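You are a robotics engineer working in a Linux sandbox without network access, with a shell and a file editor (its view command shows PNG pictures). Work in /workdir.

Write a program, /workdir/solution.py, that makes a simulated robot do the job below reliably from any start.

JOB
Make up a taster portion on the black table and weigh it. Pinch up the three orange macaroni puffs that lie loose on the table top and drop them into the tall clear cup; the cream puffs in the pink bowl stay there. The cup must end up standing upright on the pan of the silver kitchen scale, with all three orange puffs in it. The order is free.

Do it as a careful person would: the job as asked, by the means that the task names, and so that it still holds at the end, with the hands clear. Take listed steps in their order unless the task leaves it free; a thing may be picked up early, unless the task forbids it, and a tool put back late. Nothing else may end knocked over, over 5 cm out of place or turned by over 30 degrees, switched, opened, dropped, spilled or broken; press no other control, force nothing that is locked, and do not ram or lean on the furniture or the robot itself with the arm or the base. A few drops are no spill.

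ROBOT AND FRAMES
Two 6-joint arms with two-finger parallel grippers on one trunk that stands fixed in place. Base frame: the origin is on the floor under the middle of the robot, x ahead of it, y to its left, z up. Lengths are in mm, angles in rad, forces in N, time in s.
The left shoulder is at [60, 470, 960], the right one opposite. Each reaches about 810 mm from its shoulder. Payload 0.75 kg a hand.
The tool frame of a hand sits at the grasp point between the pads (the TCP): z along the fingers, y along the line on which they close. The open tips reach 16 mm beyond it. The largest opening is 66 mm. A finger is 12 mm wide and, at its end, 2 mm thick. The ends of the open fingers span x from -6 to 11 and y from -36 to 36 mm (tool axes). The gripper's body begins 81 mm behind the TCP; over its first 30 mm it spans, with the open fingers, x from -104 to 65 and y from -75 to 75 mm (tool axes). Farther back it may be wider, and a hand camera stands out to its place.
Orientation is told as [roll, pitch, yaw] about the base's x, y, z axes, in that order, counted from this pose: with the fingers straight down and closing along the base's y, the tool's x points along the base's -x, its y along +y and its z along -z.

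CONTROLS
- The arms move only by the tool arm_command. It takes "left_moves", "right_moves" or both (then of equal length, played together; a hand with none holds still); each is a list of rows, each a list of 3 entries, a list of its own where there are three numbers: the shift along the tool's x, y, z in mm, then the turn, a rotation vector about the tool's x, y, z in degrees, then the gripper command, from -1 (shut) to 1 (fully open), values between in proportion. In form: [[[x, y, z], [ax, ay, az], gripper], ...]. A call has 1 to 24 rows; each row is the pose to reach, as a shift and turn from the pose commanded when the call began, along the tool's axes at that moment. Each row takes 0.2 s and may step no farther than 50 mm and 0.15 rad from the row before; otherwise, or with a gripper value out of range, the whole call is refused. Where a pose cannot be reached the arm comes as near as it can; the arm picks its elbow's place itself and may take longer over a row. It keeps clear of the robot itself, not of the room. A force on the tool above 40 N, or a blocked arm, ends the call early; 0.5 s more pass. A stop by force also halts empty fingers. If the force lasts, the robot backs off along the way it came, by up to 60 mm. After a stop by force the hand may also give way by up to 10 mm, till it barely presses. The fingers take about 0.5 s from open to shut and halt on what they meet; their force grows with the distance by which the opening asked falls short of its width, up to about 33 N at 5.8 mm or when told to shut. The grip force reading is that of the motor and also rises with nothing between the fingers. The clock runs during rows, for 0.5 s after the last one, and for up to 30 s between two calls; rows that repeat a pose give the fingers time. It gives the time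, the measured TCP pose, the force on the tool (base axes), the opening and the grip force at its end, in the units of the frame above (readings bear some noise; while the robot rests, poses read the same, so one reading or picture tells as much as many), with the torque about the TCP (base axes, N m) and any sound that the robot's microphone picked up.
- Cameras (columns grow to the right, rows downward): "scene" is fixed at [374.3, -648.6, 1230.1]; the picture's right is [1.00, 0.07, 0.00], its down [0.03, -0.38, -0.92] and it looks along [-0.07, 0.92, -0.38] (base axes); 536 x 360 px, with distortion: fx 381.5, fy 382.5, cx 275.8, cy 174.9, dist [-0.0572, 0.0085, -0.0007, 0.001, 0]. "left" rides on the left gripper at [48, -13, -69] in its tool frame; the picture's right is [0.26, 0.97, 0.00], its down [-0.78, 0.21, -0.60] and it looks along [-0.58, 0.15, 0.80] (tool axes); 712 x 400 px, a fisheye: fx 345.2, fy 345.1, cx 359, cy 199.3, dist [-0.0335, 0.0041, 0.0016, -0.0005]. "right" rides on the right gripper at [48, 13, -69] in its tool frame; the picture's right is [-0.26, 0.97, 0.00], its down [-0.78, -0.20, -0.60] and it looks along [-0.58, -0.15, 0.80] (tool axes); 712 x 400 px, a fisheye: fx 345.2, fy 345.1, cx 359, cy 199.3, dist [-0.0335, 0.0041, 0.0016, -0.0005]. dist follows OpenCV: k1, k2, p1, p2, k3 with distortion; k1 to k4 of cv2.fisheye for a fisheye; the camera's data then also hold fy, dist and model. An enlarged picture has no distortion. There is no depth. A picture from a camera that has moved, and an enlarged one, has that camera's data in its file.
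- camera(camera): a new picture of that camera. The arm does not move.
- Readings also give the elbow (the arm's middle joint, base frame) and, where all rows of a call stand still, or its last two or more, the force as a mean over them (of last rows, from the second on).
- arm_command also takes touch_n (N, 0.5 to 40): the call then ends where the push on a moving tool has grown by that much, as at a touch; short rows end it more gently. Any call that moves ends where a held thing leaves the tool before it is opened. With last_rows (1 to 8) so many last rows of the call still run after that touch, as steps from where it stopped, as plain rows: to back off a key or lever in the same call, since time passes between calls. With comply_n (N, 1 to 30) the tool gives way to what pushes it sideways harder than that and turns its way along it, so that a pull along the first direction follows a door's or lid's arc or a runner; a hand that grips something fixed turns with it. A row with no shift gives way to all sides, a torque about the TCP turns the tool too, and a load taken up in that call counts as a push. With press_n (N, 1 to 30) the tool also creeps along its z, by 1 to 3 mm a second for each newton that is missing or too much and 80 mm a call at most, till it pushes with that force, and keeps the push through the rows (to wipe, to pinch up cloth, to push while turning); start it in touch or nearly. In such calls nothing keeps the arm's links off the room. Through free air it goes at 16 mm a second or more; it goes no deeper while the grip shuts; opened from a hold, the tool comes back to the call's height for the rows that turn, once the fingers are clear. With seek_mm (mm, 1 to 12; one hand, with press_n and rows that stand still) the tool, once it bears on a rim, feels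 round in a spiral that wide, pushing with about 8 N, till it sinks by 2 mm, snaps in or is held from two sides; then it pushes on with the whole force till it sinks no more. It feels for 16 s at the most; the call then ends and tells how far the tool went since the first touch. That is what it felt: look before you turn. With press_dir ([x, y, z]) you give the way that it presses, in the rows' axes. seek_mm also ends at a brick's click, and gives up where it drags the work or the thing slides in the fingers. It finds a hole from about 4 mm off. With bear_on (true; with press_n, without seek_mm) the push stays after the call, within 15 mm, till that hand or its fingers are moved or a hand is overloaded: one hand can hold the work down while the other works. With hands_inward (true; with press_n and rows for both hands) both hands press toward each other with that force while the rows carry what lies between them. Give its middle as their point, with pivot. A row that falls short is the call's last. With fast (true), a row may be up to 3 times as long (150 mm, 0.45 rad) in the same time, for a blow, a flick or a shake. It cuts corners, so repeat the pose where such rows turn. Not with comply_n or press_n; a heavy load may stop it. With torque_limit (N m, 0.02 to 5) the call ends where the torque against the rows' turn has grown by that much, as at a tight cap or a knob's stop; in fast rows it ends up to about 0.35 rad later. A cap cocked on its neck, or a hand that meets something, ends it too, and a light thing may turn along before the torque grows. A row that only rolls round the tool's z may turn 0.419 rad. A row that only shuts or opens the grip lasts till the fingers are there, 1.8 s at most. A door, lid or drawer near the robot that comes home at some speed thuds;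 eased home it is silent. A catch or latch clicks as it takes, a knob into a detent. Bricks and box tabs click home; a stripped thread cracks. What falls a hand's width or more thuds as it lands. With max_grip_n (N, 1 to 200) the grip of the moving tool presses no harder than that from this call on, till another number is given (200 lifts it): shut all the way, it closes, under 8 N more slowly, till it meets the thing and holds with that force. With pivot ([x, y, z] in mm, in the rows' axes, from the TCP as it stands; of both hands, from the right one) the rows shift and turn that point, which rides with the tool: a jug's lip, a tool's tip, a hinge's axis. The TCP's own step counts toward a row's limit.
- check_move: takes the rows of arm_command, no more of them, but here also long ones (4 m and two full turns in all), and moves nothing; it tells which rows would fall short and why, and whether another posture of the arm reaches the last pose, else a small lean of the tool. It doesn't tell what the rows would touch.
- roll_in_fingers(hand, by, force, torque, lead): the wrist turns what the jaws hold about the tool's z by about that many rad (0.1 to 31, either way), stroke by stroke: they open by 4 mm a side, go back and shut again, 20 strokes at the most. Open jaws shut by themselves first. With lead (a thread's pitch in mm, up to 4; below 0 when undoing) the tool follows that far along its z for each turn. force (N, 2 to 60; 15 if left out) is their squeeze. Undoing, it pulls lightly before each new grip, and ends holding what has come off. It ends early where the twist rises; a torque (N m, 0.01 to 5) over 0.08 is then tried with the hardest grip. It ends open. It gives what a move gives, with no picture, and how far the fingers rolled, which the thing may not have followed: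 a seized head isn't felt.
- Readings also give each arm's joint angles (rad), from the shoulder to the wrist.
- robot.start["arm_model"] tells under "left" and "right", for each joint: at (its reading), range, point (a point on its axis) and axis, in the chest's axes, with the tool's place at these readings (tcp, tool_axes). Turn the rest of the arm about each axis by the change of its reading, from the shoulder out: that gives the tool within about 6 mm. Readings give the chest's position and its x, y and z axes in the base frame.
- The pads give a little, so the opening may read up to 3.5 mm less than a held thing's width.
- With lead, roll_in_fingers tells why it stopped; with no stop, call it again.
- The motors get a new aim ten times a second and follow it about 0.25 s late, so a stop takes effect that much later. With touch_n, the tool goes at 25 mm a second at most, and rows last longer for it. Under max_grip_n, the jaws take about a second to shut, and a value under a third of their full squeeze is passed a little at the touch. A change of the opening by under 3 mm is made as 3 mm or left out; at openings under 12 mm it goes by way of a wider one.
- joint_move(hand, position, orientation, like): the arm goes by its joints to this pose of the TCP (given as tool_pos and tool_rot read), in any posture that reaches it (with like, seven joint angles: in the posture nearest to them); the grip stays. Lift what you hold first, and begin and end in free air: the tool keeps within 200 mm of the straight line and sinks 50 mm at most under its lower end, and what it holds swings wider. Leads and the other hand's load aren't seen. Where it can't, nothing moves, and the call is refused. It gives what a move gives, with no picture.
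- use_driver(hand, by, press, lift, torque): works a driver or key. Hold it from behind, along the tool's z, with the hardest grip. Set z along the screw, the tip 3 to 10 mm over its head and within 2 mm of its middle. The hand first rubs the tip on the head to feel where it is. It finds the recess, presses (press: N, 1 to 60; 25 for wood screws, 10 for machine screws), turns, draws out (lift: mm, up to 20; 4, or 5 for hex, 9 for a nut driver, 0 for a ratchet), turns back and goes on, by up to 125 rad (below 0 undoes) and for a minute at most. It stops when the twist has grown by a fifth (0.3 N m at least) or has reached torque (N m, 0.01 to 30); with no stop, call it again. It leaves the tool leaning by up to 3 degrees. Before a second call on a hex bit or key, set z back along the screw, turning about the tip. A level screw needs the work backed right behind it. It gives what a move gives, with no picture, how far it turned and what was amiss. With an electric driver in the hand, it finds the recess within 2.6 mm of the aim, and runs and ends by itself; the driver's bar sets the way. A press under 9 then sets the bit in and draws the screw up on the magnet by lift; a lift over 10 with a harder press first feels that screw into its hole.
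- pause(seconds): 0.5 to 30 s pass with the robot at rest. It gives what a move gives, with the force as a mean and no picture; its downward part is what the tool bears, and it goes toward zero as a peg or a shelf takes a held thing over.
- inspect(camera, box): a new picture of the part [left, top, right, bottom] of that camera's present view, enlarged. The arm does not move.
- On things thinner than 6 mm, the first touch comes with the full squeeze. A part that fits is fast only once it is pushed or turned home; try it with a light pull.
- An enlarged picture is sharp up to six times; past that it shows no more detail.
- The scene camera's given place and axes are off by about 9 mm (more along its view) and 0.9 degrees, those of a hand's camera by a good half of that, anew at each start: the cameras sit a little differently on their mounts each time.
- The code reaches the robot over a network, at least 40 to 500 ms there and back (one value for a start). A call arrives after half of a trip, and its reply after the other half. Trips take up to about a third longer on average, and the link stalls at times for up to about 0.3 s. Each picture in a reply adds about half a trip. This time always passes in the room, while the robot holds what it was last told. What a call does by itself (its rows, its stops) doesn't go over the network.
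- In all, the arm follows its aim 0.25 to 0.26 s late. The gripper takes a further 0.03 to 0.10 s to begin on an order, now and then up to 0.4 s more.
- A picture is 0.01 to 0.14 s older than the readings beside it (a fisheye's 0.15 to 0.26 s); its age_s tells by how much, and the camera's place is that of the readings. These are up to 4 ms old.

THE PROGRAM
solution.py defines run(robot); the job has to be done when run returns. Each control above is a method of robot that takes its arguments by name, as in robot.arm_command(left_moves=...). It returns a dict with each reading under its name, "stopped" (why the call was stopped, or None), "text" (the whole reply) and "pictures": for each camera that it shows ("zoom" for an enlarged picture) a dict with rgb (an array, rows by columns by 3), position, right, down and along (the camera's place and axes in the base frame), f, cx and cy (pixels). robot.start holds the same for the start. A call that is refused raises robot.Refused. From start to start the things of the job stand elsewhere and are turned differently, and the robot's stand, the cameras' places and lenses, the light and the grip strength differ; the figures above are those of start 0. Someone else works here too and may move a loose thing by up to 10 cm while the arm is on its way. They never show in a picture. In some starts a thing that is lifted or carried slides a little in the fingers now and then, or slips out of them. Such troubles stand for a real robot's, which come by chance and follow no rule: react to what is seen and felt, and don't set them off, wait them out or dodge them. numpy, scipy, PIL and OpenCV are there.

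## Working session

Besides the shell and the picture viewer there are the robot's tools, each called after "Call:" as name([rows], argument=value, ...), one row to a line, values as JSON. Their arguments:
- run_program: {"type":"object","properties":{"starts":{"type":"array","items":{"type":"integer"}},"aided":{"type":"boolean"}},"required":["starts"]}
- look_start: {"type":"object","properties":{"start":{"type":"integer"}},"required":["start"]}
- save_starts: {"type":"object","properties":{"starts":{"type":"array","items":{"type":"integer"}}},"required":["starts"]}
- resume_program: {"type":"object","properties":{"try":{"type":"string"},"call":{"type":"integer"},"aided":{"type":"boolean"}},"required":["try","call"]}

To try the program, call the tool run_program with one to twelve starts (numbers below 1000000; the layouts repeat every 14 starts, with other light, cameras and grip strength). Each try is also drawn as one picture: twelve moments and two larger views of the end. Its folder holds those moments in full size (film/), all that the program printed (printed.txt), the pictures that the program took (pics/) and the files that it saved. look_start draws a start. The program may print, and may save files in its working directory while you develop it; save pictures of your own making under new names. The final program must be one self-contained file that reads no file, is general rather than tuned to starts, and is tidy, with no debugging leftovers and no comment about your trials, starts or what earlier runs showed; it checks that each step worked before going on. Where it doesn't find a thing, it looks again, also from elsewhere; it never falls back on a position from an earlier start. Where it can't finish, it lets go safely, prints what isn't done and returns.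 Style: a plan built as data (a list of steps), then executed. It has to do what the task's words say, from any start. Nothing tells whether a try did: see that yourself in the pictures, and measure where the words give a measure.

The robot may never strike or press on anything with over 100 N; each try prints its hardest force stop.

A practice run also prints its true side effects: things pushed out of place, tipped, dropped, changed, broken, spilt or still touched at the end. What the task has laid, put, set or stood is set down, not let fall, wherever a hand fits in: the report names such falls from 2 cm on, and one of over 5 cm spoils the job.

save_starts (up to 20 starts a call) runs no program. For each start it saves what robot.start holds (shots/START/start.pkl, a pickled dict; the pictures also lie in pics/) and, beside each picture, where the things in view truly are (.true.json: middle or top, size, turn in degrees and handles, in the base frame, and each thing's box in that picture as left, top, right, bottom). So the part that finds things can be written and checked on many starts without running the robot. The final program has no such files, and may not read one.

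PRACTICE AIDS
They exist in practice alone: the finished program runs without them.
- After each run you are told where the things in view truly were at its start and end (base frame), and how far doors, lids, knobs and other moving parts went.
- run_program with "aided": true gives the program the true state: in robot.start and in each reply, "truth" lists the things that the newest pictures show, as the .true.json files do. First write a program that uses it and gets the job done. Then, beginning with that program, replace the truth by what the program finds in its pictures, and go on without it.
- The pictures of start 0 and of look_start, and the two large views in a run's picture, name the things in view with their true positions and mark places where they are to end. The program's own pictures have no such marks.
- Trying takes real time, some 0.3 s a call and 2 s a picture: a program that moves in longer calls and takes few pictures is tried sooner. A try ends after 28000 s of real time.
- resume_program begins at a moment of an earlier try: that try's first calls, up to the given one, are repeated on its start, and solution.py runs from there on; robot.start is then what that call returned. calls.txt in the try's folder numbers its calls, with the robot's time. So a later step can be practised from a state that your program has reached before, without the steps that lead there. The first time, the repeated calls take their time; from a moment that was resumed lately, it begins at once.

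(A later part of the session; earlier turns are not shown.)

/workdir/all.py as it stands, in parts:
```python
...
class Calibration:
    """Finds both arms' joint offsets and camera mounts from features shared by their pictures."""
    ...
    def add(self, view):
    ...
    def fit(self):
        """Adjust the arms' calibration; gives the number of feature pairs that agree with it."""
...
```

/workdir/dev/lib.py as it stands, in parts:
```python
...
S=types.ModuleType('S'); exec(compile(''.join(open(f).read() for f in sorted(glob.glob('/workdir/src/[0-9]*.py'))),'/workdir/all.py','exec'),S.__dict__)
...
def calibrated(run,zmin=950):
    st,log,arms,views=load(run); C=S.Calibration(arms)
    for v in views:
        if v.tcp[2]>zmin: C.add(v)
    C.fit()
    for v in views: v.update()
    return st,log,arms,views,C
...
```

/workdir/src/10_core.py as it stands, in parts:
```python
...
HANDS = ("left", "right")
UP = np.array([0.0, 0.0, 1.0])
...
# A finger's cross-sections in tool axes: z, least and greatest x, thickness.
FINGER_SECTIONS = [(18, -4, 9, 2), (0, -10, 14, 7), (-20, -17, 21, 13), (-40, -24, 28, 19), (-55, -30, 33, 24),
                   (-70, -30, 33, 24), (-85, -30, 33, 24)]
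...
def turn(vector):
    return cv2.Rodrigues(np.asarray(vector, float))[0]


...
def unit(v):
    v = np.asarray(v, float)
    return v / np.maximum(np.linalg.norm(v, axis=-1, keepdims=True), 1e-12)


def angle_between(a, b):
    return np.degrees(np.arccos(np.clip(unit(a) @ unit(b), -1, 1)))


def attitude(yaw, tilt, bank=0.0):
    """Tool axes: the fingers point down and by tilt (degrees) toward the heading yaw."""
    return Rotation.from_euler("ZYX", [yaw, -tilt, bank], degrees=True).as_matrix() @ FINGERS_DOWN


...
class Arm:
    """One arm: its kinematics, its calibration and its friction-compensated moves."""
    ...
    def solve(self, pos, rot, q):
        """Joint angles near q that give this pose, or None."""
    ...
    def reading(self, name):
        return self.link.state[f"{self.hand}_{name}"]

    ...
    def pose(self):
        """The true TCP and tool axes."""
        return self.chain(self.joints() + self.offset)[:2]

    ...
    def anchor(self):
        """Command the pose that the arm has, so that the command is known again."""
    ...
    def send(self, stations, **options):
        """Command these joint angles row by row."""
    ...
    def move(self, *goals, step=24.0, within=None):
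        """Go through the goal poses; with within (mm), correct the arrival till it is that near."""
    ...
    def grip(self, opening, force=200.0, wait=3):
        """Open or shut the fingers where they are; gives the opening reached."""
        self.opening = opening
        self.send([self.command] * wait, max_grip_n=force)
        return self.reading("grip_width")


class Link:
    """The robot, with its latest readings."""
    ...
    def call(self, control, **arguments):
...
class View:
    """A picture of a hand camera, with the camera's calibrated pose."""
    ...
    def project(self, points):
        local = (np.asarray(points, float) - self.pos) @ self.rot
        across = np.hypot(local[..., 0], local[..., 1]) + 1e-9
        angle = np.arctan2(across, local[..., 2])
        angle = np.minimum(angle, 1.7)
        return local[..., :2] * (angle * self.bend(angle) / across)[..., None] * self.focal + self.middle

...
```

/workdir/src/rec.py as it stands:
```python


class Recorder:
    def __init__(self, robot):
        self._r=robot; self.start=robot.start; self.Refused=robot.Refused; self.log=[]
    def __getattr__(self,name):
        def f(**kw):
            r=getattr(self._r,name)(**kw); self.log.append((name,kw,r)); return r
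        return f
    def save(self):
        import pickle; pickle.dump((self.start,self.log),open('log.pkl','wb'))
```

```bash
cd /workdir; python3 - <<'E'
s=open('src/10_core.py').read()
import re
a=s.index("FINGER_SECTIONS = ["); b=s.index("]\n",s.index("(-85",a))+2
s=s[:a]+"""FINGER_SECTIONS = [(16, -2, 9, 2), (0, -6, 13, 7), (-20, -11, 18, 13), (-40, -16, 23, 19), (-55, -24, 32, 24),
                   (-70, -24, 32, 24), (-85, -24, 32, 24)]
"""+s[b:]
open('src/10_core.py','w').write(s)
E
cat > src/30_see.py <<'E'


# ---------------------------------------------------------------- finding the things

PUFF_HEIGHT = 16.0
PUFF_AREA = 270.0                        # of its outline, in square mm
CUP_HEIGHT = 149.0
CUP_FOOT_RADIUS, CUP_TOP_RADIUS = 26.0, 43.3
CUP_RINGS = [(149.0, 44.2), (128.7, 42.3)]   # its white rings: height and radius
SCALE_SIZE = (170.0, 220.0, 18.0)


def lookup(image, pixels):
    """Bilinear samples of an image; zero outside it."""
    flat = pixels.reshape(-1, 2).astype(np.float32)
    padded = np.pad(flat, ((0, -len(flat) % 1024), (0, 0))).reshape(-1, 1024, 2)
    values = cv2.remap(image, padded, None, cv2.INTER_LINEAR)
    return values.reshape(-1, *image.shape[2:])[:len(flat)].reshape(*pixels.shape[:-1], *image.shape[2:])


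def orange_spots(view):
    """Round, lone orange spots: for each its ray and the distance at which a puff looks that large."""
    r, g, b = cv2.GaussianBlur(view.rgb.astype(np.float32), (0, 0), 0.8).transpose(2, 0, 1)
    warmth = r - b
    warm = (warmth > 0.3 * r + 8) & (r > 1.08 * g) & (g > b + 0.2 * warmth)
    tinted = (r - g > 0.2 * r + 8) | warm
    free = view.free(0.5)
    free[[0, -1]] = free[:, [0, -1]] = False
    count, labels, stats, _ = cv2.connectedComponentsWithStats(warm.astype(np.uint8))
    spots = []
    for i in np.flatnonzero((stats[1:, 4] > 20) & (stats[1:, 4] < 9000)) + 1:
        x, y, w, h = stats[i, :4]
        box = np.s_[max(y - 12, 0):y + h + 12, max(x - 12, 0):x + w + 12]
        blob = labels[box] == i
        blob &= warmth[box] > 0.4 * np.percentile(warmth[box][blob], 70)
        hull = cv2.convexHull(np.argwhere(blob)[:, ::-1].astype(np.int32))
        solid = cv2.fillConvexPoly(np.zeros(blob.shape, np.uint8), hull, 1)
        around = (cv2.dilate(solid, np.ones((13, 13))) > 0) & (cv2.dilate(solid, np.ones((7, 7))) == 0)
        if blob.sum() < max(15, 0.6 * solid.sum()) or not around.any() or tinted[box][around].mean() > 0.3:
            continue
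        pixels = np.argwhere(solid)[:, ::-1] + [box[1].start, box[0].start]
        rays = view.rays(pixels)
        spread = np.sqrt(np.maximum(np.linalg.eigvalsh(np.cov(rays.T))[1:], 1e-12))
        if spread[1] < 1.55 * spread[0] and free[box][solid > 0].all():
            spots.append((unit(rays.mean(0)), np.sqrt(PUFF_AREA / (4 * np.pi * spread.prod()))))
    return spots


class Cup:
    """The cup's pose: the middle of its foot and its axis."""

    def __init__(self, foot, axis=UP):
        self.foot, self.axis = np.array(foot, float), unit(axis)
        self.top = self.foot + CUP_HEIGHT * self.axis
        self.tilt = angle_between(self.axis, UP)

    def spokes(self, count):
        first = unit(np.cross(self.axis, np.eye(3)[np.abs(self.axis).argmin()]))
        angle = np.linspace(0, 2 * np.pi, count, endpoint=False)[:, None]
        return np.cos(angle) * first + np.sin(angle) * np.cross(self.axis, first)

    def circles(self, count=72):
        """Points and tangents of the two rings and of the foot's edge."""
        spokes = self.spokes(count)
        points = [self.foot + z * self.axis + r * spokes for z, r in CUP_RINGS + [(1.0, CUP_FOOT_RADIUS)]]
        return np.array(points), np.cross(self.axis, spokes)


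def cup_evidence(view, cup, reach):
    """How well the cup's circles show at offsets across them, up to reach (mm)."""
    if not hasattr(view, 'layers'):
        r, g, b = cv2.GaussianBlur(view.rgb.astype(np.float32), (0, 0), 0.7).transpose(2, 0, 1)
        view.layers = np.dstack([np.log((r + g + b) / 3 + 20), cv2.GaussianBlur((r - g) / (r + g + 30), (0, 0), 0.7), view.free(1.0)]).astype(np.float32)
    points, tangents = cup.circles()
    across = unit(np.cross(points - view.pos, tangents))
    across *= np.sign((across * (points - points.mean(1, keepdims=True))).sum(-1, keepdims=True))
    gap = 6
    offsets = 0.5 * np.arange(-round(2 * reach) - gap, round(2 * reach) + gap + 1)
    samples = lookup(view.layers, view.project(points[:, :, None] + across[:, :, None] * offsets[:, None]))
    inner, middle, outer = samples[:, :, :-2 * gap], samples[:, :, gap:-gap], samples[:, :, 2 * gap:]
    seen = np.minimum(inner[..., 2], outer[..., 2]) > 0.99
    a, m, b = inner[:2, ..., 0], middle[:2, ..., 0], outer[:2, ..., 0]
    ridge = np.maximum(m - np.maximum(a, b), 0.7 * (np.minimum(a, b) - m))
    edge = (samples[2:, :, gap - 3:-gap - 3, 1] - samples[2:, :, gap + 3:3 - gap, 1])
    strength = np.tanh(np.maximum(np.concatenate([ridge / 0.15, edge / 0.04]), 0))
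    return points, across, offsets[gap:-gap], strength * seen, seen


def cup_score(views, cup):
    """The share of the cup's visible circles that the pictures bear out."""
    found = [cup_evidence(view, cup, 1.0)[3:] for view in views]
    return sum(s.max(-1).sum() for s, _ in found) / (sum(v.any(-1).sum() for _, v in found) + 30)


def refine_cup(views, cup, upright, reaches=(7, 5, 3.5, 2.5, 2, 1.5)):
    """Move the cup till its circles lie on what the pictures show."""
    for reach in reaches:
        slopes, misses, weights = [], [], []
        for view in views:
            points, across, offsets, strength, _ = cup_evidence(view, cup, reach)
            rated = (strength * np.exp(-0.5 * (offsets / reach) ** 2)) ** 4
            near = np.abs(offsets - offsets[rated.argmax(-1)][..., None]) <= 1.5
            misses.append(((strength ** 2 * near * offsets).sum(-1) / ((strength ** 2 * near).sum(-1) + 1e-9)).ravel())
            slopes.append(np.concatenate([across, np.cross(points - cup.top, across)], -1).reshape(-1, 6))
            weights.append(((strength * near).max(-1) ** 2 * (150 / np.linalg.norm(points - view.pos, axis=-1))).ravel())
        slopes, misses, weights = map(np.concatenate, (slopes, misses, weights))
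        damping = np.diag([0.3] * 3 + [1e12 if upright else 300.0] * 3)
        step = np.zeros(6)
        for _ in range(4):
            trust = weights / (1 + ((misses - slopes @ step) / (0.35 * reach)) ** 2)
            step = np.linalg.solve(slopes.T @ (slopes * trust[:, None]) + damping, slopes.T @ (trust * misses))
        axis = turn(step[3:]) @ cup.axis
        cup = Cup(cup.top + step[:3] - CUP_HEIGHT * axis, axis)
    return cup
E
cat > /tmp/body.py <<'E'
SURVEY=[(300,130,1040,0,0,0),(250,60,1000,-35,-5,15),(300,30,1000,25,25,0),(380,-20,1000,65,35,0),(390,160,1000,105,5,15),(370,180,1000,150,15,20),(330,220,1000,50,-18,0),(260,230,1080,10,10,-25)]
def go(robot):
    link=Link(robot); arms={h:Arm(link,h) for h in HANDS}; L,R=arms['left'],arms['right']; C=Calibration(arms)
    out=open('notes.txt','w')
    def note(*a): print(len(robot.log),*[np.round(x,1) if isinstance(x,(np.ndarray,float)) else x for x in a],file=out,flush=True)
    def tr(name): return [t for t in link.state['truth'] if t['name']==name and t['centre'][1]<300]
    def look(a):
        return View(a,link.call('camera',camera=a.hand)['pictures'][a.hand])
    def show(tag,name): note(tag,[(t['centre'],t['tilt']) for t in tr(name)])
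    for a in arms.values(): a.anchor(); C.add(View(a,robot.start['pictures'][a.hand]))
    park=lambda a:(np.array([280,a.side*330,1100.]),attitude(-a.side*20,0))
    cup0=np.array(tr('clear cup')[0]['centre']); puffs=[np.array(t['centre']) for t in tr('macaroni puff')]; pan=np.array([t for t in link.state['truth'] if t['name']=='kitchen scale pan'][0]['top'])
    R.move(park(R))
    for a in (L,R):
        for x,y,z,yaw,tilt,bank in SURVEY:
            a.move((np.array([x,a.side*y,z],float),attitude(-a.side*yaw,tilt,-a.side*bank))); C.add(look(a))
        a.move(park(a))
    note('cal',C.fit())
    cup=refine_cup(C.views,Cup(cup0-[0,0,75]),True); note('cup',cup.foot,cup_score(C.views,cup)); dz=cup.foot[2]-720
    def ok(a,p,r):
        q=a.solve(p,r,a.home); return q is not None and q[2]>0.85 and abs(q[4])>0.25
    def grasp(cup,phi,th):
        n=np.array([np.cos(phi),np.sin(phi),0]); s=np.radians(6.6); w=-UP*np.cos(s)-n*np.sin(s); m=n*np.cos(s)-UP*np.sin(s)
        t=np.cross(UP,n); t*=np.sign(t@(cup.foot-L.shoulder)); th=np.radians(th)
        z=w*np.cos(th)+t*np.sin(th); x=w*np.sin(th)-t*np.cos(th); r=np.c_[x,np.cross(z,x),z]
        return cup.top+CUP_TOP_RADIUS*n+10*w-r@[3.3,0,3],r
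    az=np.arctan2(*(cup.foot-L.shoulder)[1::-1])
    phi,th=next((phi,th) for th in range(0,60,5) for phi in [az-np.radians(130)] if ok(L,grasp(cup,phi,th)[0]+35*UP,grasp(cup,phi,th)[1]))
    note('grasp',th); p,r=grasp(cup,phi,th)
    R.move((np.array([320,-110,960.]),attitude(55,22)))
    L.opening=45; L.move((p+[-60,30,110],r),(p+[-25,12,60],r)); v=look(L); show('hover','clear cup')
    c=np.array(tr('clear cup')[0]['centre'])
    if np.linalg.norm(c-cup0)>3: cup=Cup(cup.foot+c-cup0); note('MOVED'); phi,th=next((phi,th) for th in range(0,60,5) for phi in [az-np.radians(130)] if ok(L,grasp(cup,phi,th)[0]+35*UP,grasp(cup,phi,th)[1])); cup0=c
    cup=refine_cup([v],cup,True); note('cup',cup.foot,cup_score([v],cup))
    p,r=grasp(cup,phi,th); L.move((p+35*UP,r)); v=look(L); show('hover2','clear cup')
    cup=refine_cup([v],cup,True); note('cup',cup.foot,cup_score([v],cup))
    p,r=grasp(cup,phi,th); L.move((p,r),step=12,within=2); note('down',L.pose()[0]-p); look(L); show('down','clear cup')
    note('w',L.grip(0,6,wait=1),L.reading('gripper_force')); L.send([L.command]*4,max_grip_n=6); note('w',L.reading('grip_width'),L.reading('gripper_force')); look(L);look(R); show('gripped','clear cup')
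    L.options={'max_grip_n':6}
    p=L.pose()[0]; L.move((p+30*UP,r),step=10); look(L);look(R); show('lifted','clear cup'); note(L.reading('grip_width'),L.reading('gripper_force'))
    p2=p+pan+[0,0,dz]-cup.foot
    L.move((p2+12*UP,r),step=14); look(L);look(R); show('carried','clear cup'); note(L.reading('grip_width'),L.reading('gripper_force'))
    L.move((p2-2*UP,r),step=5); look(L);look(R); show('set','clear cup'); note(L.pose()[0]-p2,L.reading('ft_force'))
    L.grip(30); look(L); show('opened','clear cup')
    L.move((p2+60*UP,r)); look(L); show('left','clear cup'); L.opening=66; L.move((np.array([330,300,1040.]),attitude(-70,-5)))
    v=[look(L),look(R)]; c=np.array(tr('clear cup')[0]['centre']); cup=refine_cup(v,Cup(c-[0,0,75-dz]),True); note('cup',cup.foot,cup_score(v,cup))
    for P in puffs:
        P=P+[0,0,dz]; az=np.degrees(np.arctan2(*(P-R.shoulder)[1::-1])); yaw=az if P[0]<420 or P[1]>-60 else 10
        tilt=next(t for t in range(15 if P[0]<330 else 25,60,5) if ok(R,P-attitude(yaw,t)@[3,0,12]+70*UP,attitude(yaw,t))); r=attitude(yaw,tilt)
        at=lambda P,h:(P-r@[3.3,0,12.5]+h*UP,r)
        R.opening=36; R.move((np.r_[at(P,0)[0][:2]*[.9,1]-[0,30],950],r),at(P,70))
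        for h in (25,0):
            v=look(R); show('puffs','macaroni puff'); sp=[(v.pos+d*(P[2]-v.pos[2])/d[2],dist) for d,dist in orange_spots(v)]
            if sp:
                Q,dist=min(sp,key=lambda s:np.linalg.norm(s[0]-P)); note('seen',Q,Q-P,dist,np.linalg.norm(Q-v.pos))
                if np.linalg.norm(Q-P)<110: P=Q
            else: note('not seen')
            R.move(at(P,h),step=12,within=2)
        note('down',R.pose()[0]-at(P,0)[0],R.reading('ft_force')); look(R)
        note('w',R.grip(0,4,wait=1),R.reading('gripper_force')); R.send([R.command]*3); note('w',R.reading('grip_width'),R.reading('gripper_force'))
        try:
            R.move(at(P,50)); look(R); note('w',R.reading('grip_width'),R.reading('gripper_force')); show('lifted','macaroni puff')
            az=np.degrees(np.arctan2(*(cup.top-R.shoulder)[1::-1])); tilt=next(t for t in range(15,70,3) if ok(R,cup.top-attitude(az,t)@[3,0,12]+35*UP,attitude(az,t))); r2=attitude(az,tilt)
            d=cup.top-r2@[3.3,0,12.5]; R.move((np.r_[at(P,0)[0][:2]*[.9,1],930],r),(d+35*UP,r2),(d+14*UP,r2)); look(R);look(L); note('w',R.reading('grip_width'),tilt)
            R.grip(30); look(L); show('dropped','macaroni puff'); note(link.state['text'][-200:] if 'sound' in link.state['text'] else '')
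            R.move((d+35*UP,r2),(np.array([320,-60,960.]),r2))
        except Trouble as e:
            note(e,robot.log[-2][2]['text']); print(e); look(R); show('lost','macaroni puff'); R.opening=36; R.move((R.pose()[0]*[1,1,0]+950*UP,R.pose()[1]))
    look(L); look(R)
def run(robot):
    r=Recorder(robot)
    try: go(r)
    finally: r.save()
E
cat src/[0-9]*.py src/rec.py /tmp/body.py > solution.py
cat > dev/c5.py <<'E'
from lib import *
for run in sys.argv[1:]:
    st,log,arms,views,C=calibrated(run)
    c=np.array([t for t in st['truth'] if t['name']=='clear cup'][0]['centre'])-[0,0,75]; t=time.time()
    cup=S.refine_cup(C.views,S.Cup(c),True); print(cup.foot-c,S.cup_score(C.views,cup),S.cup_score(C.views,S.Cup(c+[20,20,0])),time.time()-t)
    print(np.array([np.r_[(k:=S.refine_cup([v],cup,True)).foot-cup.foot,S.cup_score([v],k)] for v in views]).T.round(1))
    P=np.array([t['centre'] for t in st['truth'] if t['name']=='macaroni puff'])
    o=[]
    for v in views:
        for d,dist in S.orange_spots(v):
            Q=v.pos+d*(cup.foot[2]+8-v.pos[2])/d[2]; o.append((round(np.linalg.norm(P-Q,axis=1).min()),round(dist/np.linalg.norm(Q-v.pos),2)))
    print(' '.join(f'{a}:{b}' for a,b in o))
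E
cd dev; python3 c5.py 006_start{2,8}
```

```text
[-3.83  5.47  2.32] 0.7999803572136739 0.1596830179677281 0.312636137008667
[[-0.9  0.  -0.6 -2.2 -1.8  0.6  0.4  0.  -1.9  0.   0.9  0.1  0.   0.  -0.3 -0.   0.   0.  -0.2  0.  -2.1  1. ]
 [-0.5  0.  -0.2 -0.9 -0.1  0.3 -0.1  0.   0.9  0.   1.1  0.9  0.   0.   0.1  0.2  0.   0.  -1.4  0.  -1.7 -2.1]
 [ 0.4  0.   0.6  1.5  0.6 -0.3 -0.5  0.   1.9  0.  -2.  -1.5  0.   0.   0.   0.   0.   0.   0.6  0.   0.3 -0.3]
 [ 0.7  0.   0.7  0.7  0.7  0.6  0.8  0.   0.6  0.   0.6  0.6  0.   0.   0.7  0.7  0.   0.   0.4  0.   0.6  0.2]]
4:0.94 5:0.98 1647:0.7 1272:0.67 1298:0.55 4:0.98 5:1.02 4:0.93 5:0.95 1099:1.29 1379:0.57 1412:0.48 5:1.0 5:0.98 5:1.0 4:0.99 4:0.94 5:0.95 4:0.94 824:1.08 758:1.99 814:1.26 921:1.58 999:1.48 1193:0.65 787:0.69 1223:0.59 1779:0.5 6:0.98 4:1.05 4:0.98 5:0.98 3:1.01 4:0.95 5:1.0 5:1.01 4:1.16 4:1.04 3:1.16 4:1.02 5:1.04
[-0.71 -0.84 -1.34] 0.7698099759522241 0.15520362854003905 0.30471086502075195
[[-1.   0.   0.  -1.  -1.7  0.3  0.4  0.  -0.9  0.   0.4 -0.8  0.   0.   2.7  0.3  1.   0.  -0.6  0.  -0.8  1.3]
 [ 0.1  0.  -0.1  3.6 -0.2 -0.2 -0.2  0.   0.8  0.  -0.7 -1.7  0.   0.   1.1  0.7  4.9  0.  -0.3  0.   1.1  1. ]
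 [ 1.   0.   0.  -0.6  0.4  0.2 -0.4  0.  -0.5  0.  -1.9 -0.9  0.   0.  -1.5 -0.5 -4.5  0.  -1.   0.  -1.  -1.8]
 [ 0.6  0.   0.7  0.1  0.7  0.8  0.8  0.   0.5  0.   0.5  0.3  0.   0.   0.6  0.7  0.5  0.   0.5  0.   0.4  0.5]]
2:1.0 1201:0.72 406:0.76 2:1.03 1:1.01 2:0.98 1290:0.79 2:1.02 2:1.03 3:0.92 2:1.01 3:0.97 2:1.01 761:1.26 692:1.7 2:0.98 1167:0.78 1186:0.75 1458:0.75 2150:0.49 1:1.01 1:0.99 2:1.03 1:0.97 2:0.99 1:0.98 2:1.12 2:1.05 4:1.03 2:1.09 2:1.03 126:0.25 2:1.02 2:1.34 2:1.11 1:0.99 1:1.0 4:1.08 918:1.18 1150:0.9 4:1.06
```

```bash
cd /workdir && ls -la . src dev && cat src/10_core.py
```

```text
.:
total 92
drwxr-xr-x  8 agent agent  4096 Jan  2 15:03 .
drwxr-xr-x 22 root  root   4096 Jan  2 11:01 ..
-rw-r--r--  1 agent agent 24374 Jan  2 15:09 all.py
drwxr-xr-x  2 agent agent  4096 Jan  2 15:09 dev
drwxr-xr-x  2 agent agent  4096 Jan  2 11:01 pics
drwxr-xr-x 12 agent agent  4096 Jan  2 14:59 runs
drwxr-xr-x 22 agent agent  4096 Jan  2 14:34 shots
-rw-r--r--  1 agent agent 30761 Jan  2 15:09 solution.py
drwxr-xr-x  2 agent agent  4096 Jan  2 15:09 src
drwxr-xr-x  3 agent agent  4096 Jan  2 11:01 start0
-rw-r--r--  1 agent agent   802 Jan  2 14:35 tools_list.py

dev:
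total 72
drwxr-xr-x 2 agent agent 4096 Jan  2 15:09 .
drwxr-xr-x 8 agent agent 4096 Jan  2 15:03 ..
-rw-r--r-- 1 agent agent  617 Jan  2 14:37 a1.py
-rw-r--r-- 1 agent agent 4910 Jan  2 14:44 ba.py
-rw-r--r-- 1 agent agent 1117 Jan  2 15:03 c1.py
-rw-r--r-- 1 agent agent 1079 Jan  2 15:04 c2.py
-rw-r--r-- 1 agent agent 2021 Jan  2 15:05 c3.py
-rw-r--r-- 1 agent agent 1398 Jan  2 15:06 c4.py
-rw-r--r-- 1 agent agent  789 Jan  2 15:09 c5.py
-rw-r--r-- 1 agent agent 1593 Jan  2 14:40 explib.py
-rw-r--r-- 1 agent agent 1652 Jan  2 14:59 fake.py
-rw-r--r-- 1 agent agent 1441 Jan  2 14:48 fit1.py
-rw-r--r-- 1 agent agent 1314 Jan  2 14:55 fr.py
-rw-r--r-- 1 agent agent 1158 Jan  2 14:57 fr2.py
-rw-r--r-- 1 agent agent 1697 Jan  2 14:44 geo.py
-rw-r--r-- 1 agent agent 1148 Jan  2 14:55 kin.py
-rw-r--r-- 1 agent agent 1808 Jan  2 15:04 lib.py

src:
total 40
drwxr-xr-x 2 agent agent  4096 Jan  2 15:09 .
drwxr-xr-x 8 agent agent  4096 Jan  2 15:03 ..
-rw-r--r-- 1 agent agent 12115 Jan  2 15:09 10_core.py
-rw-r--r-- 1 agent agent  6093 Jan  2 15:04 20_calib.py
-rw-r--r-- 1 agent agent  6166 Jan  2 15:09 30_see.py
-rw-r--r-- 1 agent agent   387 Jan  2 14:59 rec.py
import cv2
import numpy as np
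from scipy import ndimage, sparse
from scipy.optimize import least_squares
from scipy.spatial import cKDTree
from scipy.spatial.transform import Rotation

HANDS = ("left", "right")
UP = np.array([0.0, 0.0, 1.0])
FINGERS_DOWN = np.diag([-1.0, 1.0, -1.0])
JOINTS = [0, 1, 3, 4, 5, 6]      # the third joint of the readings is a dummy
FULL_OPENING = 66.0
# A finger's cross-sections in tool axes: z, least and greatest x, thickness.
FINGER_SECTIONS = [(16, -2, 9, 2), (0, -6, 13, 7), (-20, -11, 18, 13), (-40, -16, 23, 19), (-55, -24, 32, 24),
                   (-70, -24, 32, 24), (-85, -24, 32, 24)]


class Trouble(Exception):
    """A step did not work."""


# ---------------------------------------------------------------- geometry

def turn(vector):
    return cv2.Rodrigues(np.asarray(vector, float))[0]


def turn_vector(matrix):
    return Rotation.from_matrix(matrix).as_rotvec()


def unit(v):
    v = np.asarray(v, float)
    return v / np.maximum(np.linalg.norm(v, axis=-1, keepdims=True), 1e-12)


def angle_between(a, b):
    return np.degrees(np.arccos(np.clip(unit(a) @ unit(b), -1, 1)))


def attitude(yaw, tilt, bank=0.0):
    """Tool axes: the fingers point down and by tilt (degrees) toward the heading yaw."""
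    return Rotation.from_euler("ZYX", [yaw, -tilt, bank], degrees=True).as_matrix() @ FINGERS_DOWN


# ---------------------------------------------------------------- arms

class Arm:
    """One arm: its kinematics, its calibration and its friction-compensated moves."""

    def __init__(self, link, hand):
        self.link, self.hand = link, hand
        start = link.robot.start
        model = start["arm_model"][hand]
        chest, axes = np.array(start["chest position"]), np.array(start["chest axes"]).T
        self.home = np.array(model["at"])[JOINTS]
        self.limits = np.array(model["range"])[JOINTS]
        self.points = np.array(model["point"])[JOINTS] @ axes.T + chest
        self.axes = unit(np.array(model["axis"])[JOINTS] @ axes.T)
        self.home_tcp = axes @ model["tcp"] + chest
        self.home_rot = Rotation.from_matrix(axes @ np.array(model["tool_axes"]).T).as_matrix()
        self.shoulder = self.points[1]
        self.side = np.sign(self.shoulder[1])
        self.offset = np.zeros(6)        # true joint angles less those read
        self.mount = np.zeros(6)         # the camera's true place on the hand less the given one
        self.opening = FULL_OPENING
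        self.command = None              # joint angles last commanded

    def chain(self, q):
        """TCP, tool axes, joint axes and joint points at these joint angles."""
        rot, shift = np.eye(3), np.zeros(3)
        axes, points = np.empty((6, 3)), np.empty((6, 3))
        for i in range(6):
            axes[i], points[i] = rot @ self.axes[i], rot @ self.points[i] + shift
            rot = rot @ turn(self.axes[i] * (q[i] - self.home[i]))
            shift = points[i] - rot @ self.points[i]
        return rot @ self.home_tcp + shift, rot @ self.home_rot, axes, points

    def solve(self, pos, rot, q):
        """Joint angles near q that give this pose, or None."""
        q = np.array(q, float)
        scale = np.array([1, 1, 1, 200, 200, 200.0])
        for _ in range(40):
            p, r, axes, points = self.chain(q)
            miss = np.r_[pos - p, turn_vector(rot @ r.T)] * scale
            if np.abs(miss).max() < 0.01:
                return q
            jac = np.vstack([np.cross(axes, p - points).T, axes.T]) * scale[:, None]
            step = np.linalg.solve(jac.T @ jac + 4 * np.eye(6), jac.T @ miss)
            q += step * min(1.0, 0.4 / np.abs(step).max())
        return None

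    def reading(self, name):
        return self.link.state[f"{self.hand}_{name}"]

    def joints(self):
        """The joint angles as read, refined by the pose as read."""
        rough = np.array(self.reading("joint angles"))[JOINTS]
        rot = Rotation.from_euler("xyz", self.reading("tool_rot")).as_matrix() @ FINGERS_DOWN
        fine = self.solve(np.array(self.reading("tool_pos")), rot, rough)
        return fine if fine is not None and np.abs(fine - rough).max() < 0.05 else rough

    def pose(self):
        """The true TCP and tool axes."""
        return self.chain(self.joints() + self.offset)[:2]

    def dead_band(self, q):
        """By how much the command leads each joint as it moves down and up its range."""
        tcp, _, axes, points = self.chain(q)
        lever = np.abs(np.cross(0.6 * points[4] + 0.4 * tcp - points, UP) * axes).sum(1)
        low = -np.array([2, 3 + 0.082 * lever[1], 0.048 * lever[2], 3, 5, 3]) / 1000
        return low, np.array([2, -3, 0.5, 2, 2, 3]) / 1000

    def anchor(self):
        """Command the pose that the arm has, so that the command is known again."""
        q = self.joints()
        q = q + np.mean(self.dead_band(q), axis=0)
        pos, rot = self.chain(q)[:2]
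        self.link.call("joint_move", hand=self.hand, position=pos.tolist(),
                       orientation=Rotation.from_matrix(rot @ FINGERS_DOWN).as_euler("xyz").tolist(),
                       like=np.insert(q, 2, 0.0).tolist())
        self.command = q

    def send(self, stations, **options):
        """Command these joint angles row by row."""
        path = []
        for before, after in zip([self.command] + stations, stations):
            (p0, r0), (p1, r1) = self.chain(before)[:2], self.chain(after)[:2]
            count = 1 + int(max(np.linalg.norm(p1 - p0) / 42, np.linalg.norm(turn_vector(r1 @ r0.T)) / 0.13))
            path += list(np.linspace(before, after, count + 1)[1:])
        for first in range(0, len(path), 24):
            part = path[first:first + 24]
            pos, rot = self.chain(self.command)[:2]
            rows = []
            for q in part:
                p, r = self.chain(q)[:2]
                rows.append([(rot.T @ (p - pos)).tolist(), np.degrees(turn_vector(rot.T @ r)).tolist(),
                             float(2 * self.opening / FULL_OPENING - 1)])
            reply = self.link.call("arm_command", **{self.hand + "_moves": rows}, **options)
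            self.command = part[-1]
            if reply["stopped"]:
                self.anchor()
                raise Trouble(f"the {self.hand} arm was stopped: {reply['stopped']}")

    def trace(self, goals, step, start=None):
        """True joint angles along straight lines through the goal poses, or None."""
        q = self.joints() + self.offset if start is None else start
        pos, rot = self.chain(q)[:2]
        path = []
        for goal_pos, goal_rot in goals:
            swing = turn_vector(goal_rot @ rot.T)
            count = int(np.ceil(max(np.linalg.norm(goal_pos - pos), 330 * np.linalg.norm(swing), 0.1) / step))
            for part in np.arange(1, count + 1) / count:
                q = self.solve(pos + part * (goal_pos - pos), turn(part * swing) @ rot, q)
                if q is None:
                    return None
                path.append(q)
            pos, rot = goal_pos, goal_rot
        return path

    def move(self, *goals, step=24.0, within=None):
        """Go through the goal poses; with within (mm), correct the arrival till it is that near."""
        for _ in range(4):
            path = self.trace(goals, step)
            if path is None:
                raise Trouble(f"the {self.hand} arm cannot reach {np.round(goals[-1][0])}")
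            at = self.joints()
            lead = self.command - at
            held = lead.copy() if np.abs(path[-1] - self.offset - at).max() < 0.05 else None
            rows = []
            for q in np.array(path) - self.offset:
                low, high = self.dead_band(q)
                if held is not None:
                    low, high = np.minimum(low, held), np.maximum(high, held)
                rising, falling = q > at + 0.001, q < at - 0.001
                lead = np.where(rising, high, np.where(falling, low, np.clip(lead, low, high)))
                at = np.where(rising | falling, q, at)
                rows.append(at + lead)
            self.send(rows + rows[-1:] * 2)
            if within is None or np.linalg.norm(self.pose()[0] - goals[-1][0]) < within:
                return
            goals = goals[-1:]

    def grip(self, opening, force=200.0, wait=3):
        """Open or shut the fingers where they are; gives the opening reached."""
        self.opening = opening
        self.send([self.command] * wait, max_grip_n=force)
        return self.reading("grip_width")


class Link:
    """The robot, with its latest readings."""

    def __init__(self, robot):
        self.robot, self.state = robot, dict(robot.start)

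    def call(self, control, **arguments):
        try:
            reply = getattr(self.robot, control)(**arguments)
        except self.robot.Refused as refusal:
            raise Trouble(f"{control} was refused: {refusal}") from refusal
        self.state.update(reply)
        return reply


# ---------------------------------------------------------------- cameras

class View:
    """A picture of a hand camera, with the camera's calibrated pose."""

    def __init__(self, arm, picture):
        self.arm, self.picture, self.rgb = arm, picture, picture["rgb"]
        self.q, self.opening = arm.joints(), arm.reading("grip_width")
        self.focal = np.array([picture["f"], picture.get("fy", picture["f"])], float)
        self.middle = np.array([picture["cx"], picture["cy"]], float)
        self.dist = np.array(picture["dist"], float)[:4]
        tcp, rot = arm.chain(self.q)[:2]
        given = np.array([picture["right"], picture["down"], picture["along"]], float).T
        self.on_hand = rot.T @ (picture["position"] - tcp), rot.T @ Rotation.from_matrix(given).as_matrix()
        self.update()

    def placed(self, offset, mount):
        tcp, rot = self.arm.chain(self.q + offset)[:2]
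        return tcp + rot @ (self.on_hand[0] + mount[:3]), rot @ turn(mount[3:]) @ self.on_hand[1]

    def update(self):
        self.pos, self.rot = self.placed(self.arm.offset, self.arm.mount)
        self.tcp, self.tool = self.arm.chain(self.q + self.arm.offset)[:2]

    def bend(self, angle):
        return 1 + sum(k * angle ** (2 * i + 2) for i, k in enumerate(self.dist))

    def project(self, points):
        local = (np.asarray(points, float) - self.pos) @ self.rot
        across = np.hypot(local[..., 0], local[..., 1]) + 1e-9
        angle = np.arctan2(across, local[..., 2])
        angle = np.minimum(angle, 1.7)
        return local[..., :2] * (angle * self.bend(angle) / across)[..., None] * self.focal + self.middle

    def local_rays(self, pixels):
        xy = (np.asarray(pixels, float) - self.middle) / self.focal
        bent = np.linalg.norm(xy, axis=-1) + 1e-9
        angle = bent
        for _ in range(8):
            angle = bent / self.bend(angle)
        return np.concatenate([xy * (np.sin(angle) / bent)[..., None], np.cos(angle)[..., None]], axis=-1)

    def rays(self, pixels):
        return self.local_rays(pixels) @ self.rot.T

    def on_level(self, pixels, height):
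        """Where these pixels' rays meet the level plane at this height."""
        rays = self.rays(pixels)
        return self.pos + rays * ((height - self.pos[2]) / np.minimum(rays[..., 2], -1e-3))[..., None]

    def free(self, margin=3.0):
        """Mask of the pixels that neither the fingers nor the lens's border hide."""
        rows, columns = self.rgb.shape[:2]
        grid = np.stack(np.meshgrid(np.arange(columns), np.arange(rows)), -1)
        mask = (np.linalg.norm((grid - self.middle) / self.focal, axis=-1) < 1.02).astype(np.uint8)
        for side in (-1, 1):
            outline = [self.project(self.tcp + np.array(
                [[x, side * (self.opening / 2 + y), z] for x in (back - margin, front + margin)
                 for y in (-margin, thick + margin)]) @ self.tool.T) for z, back, front, thick in FINGER_SECTIONS]
            for near, far in zip(outline, outline[1:]):
                cv2.fillConvexPoly(mask, cv2.convexHull(np.r_[near, far].round().astype(np.int32)), 0)
        return mask > 0
```

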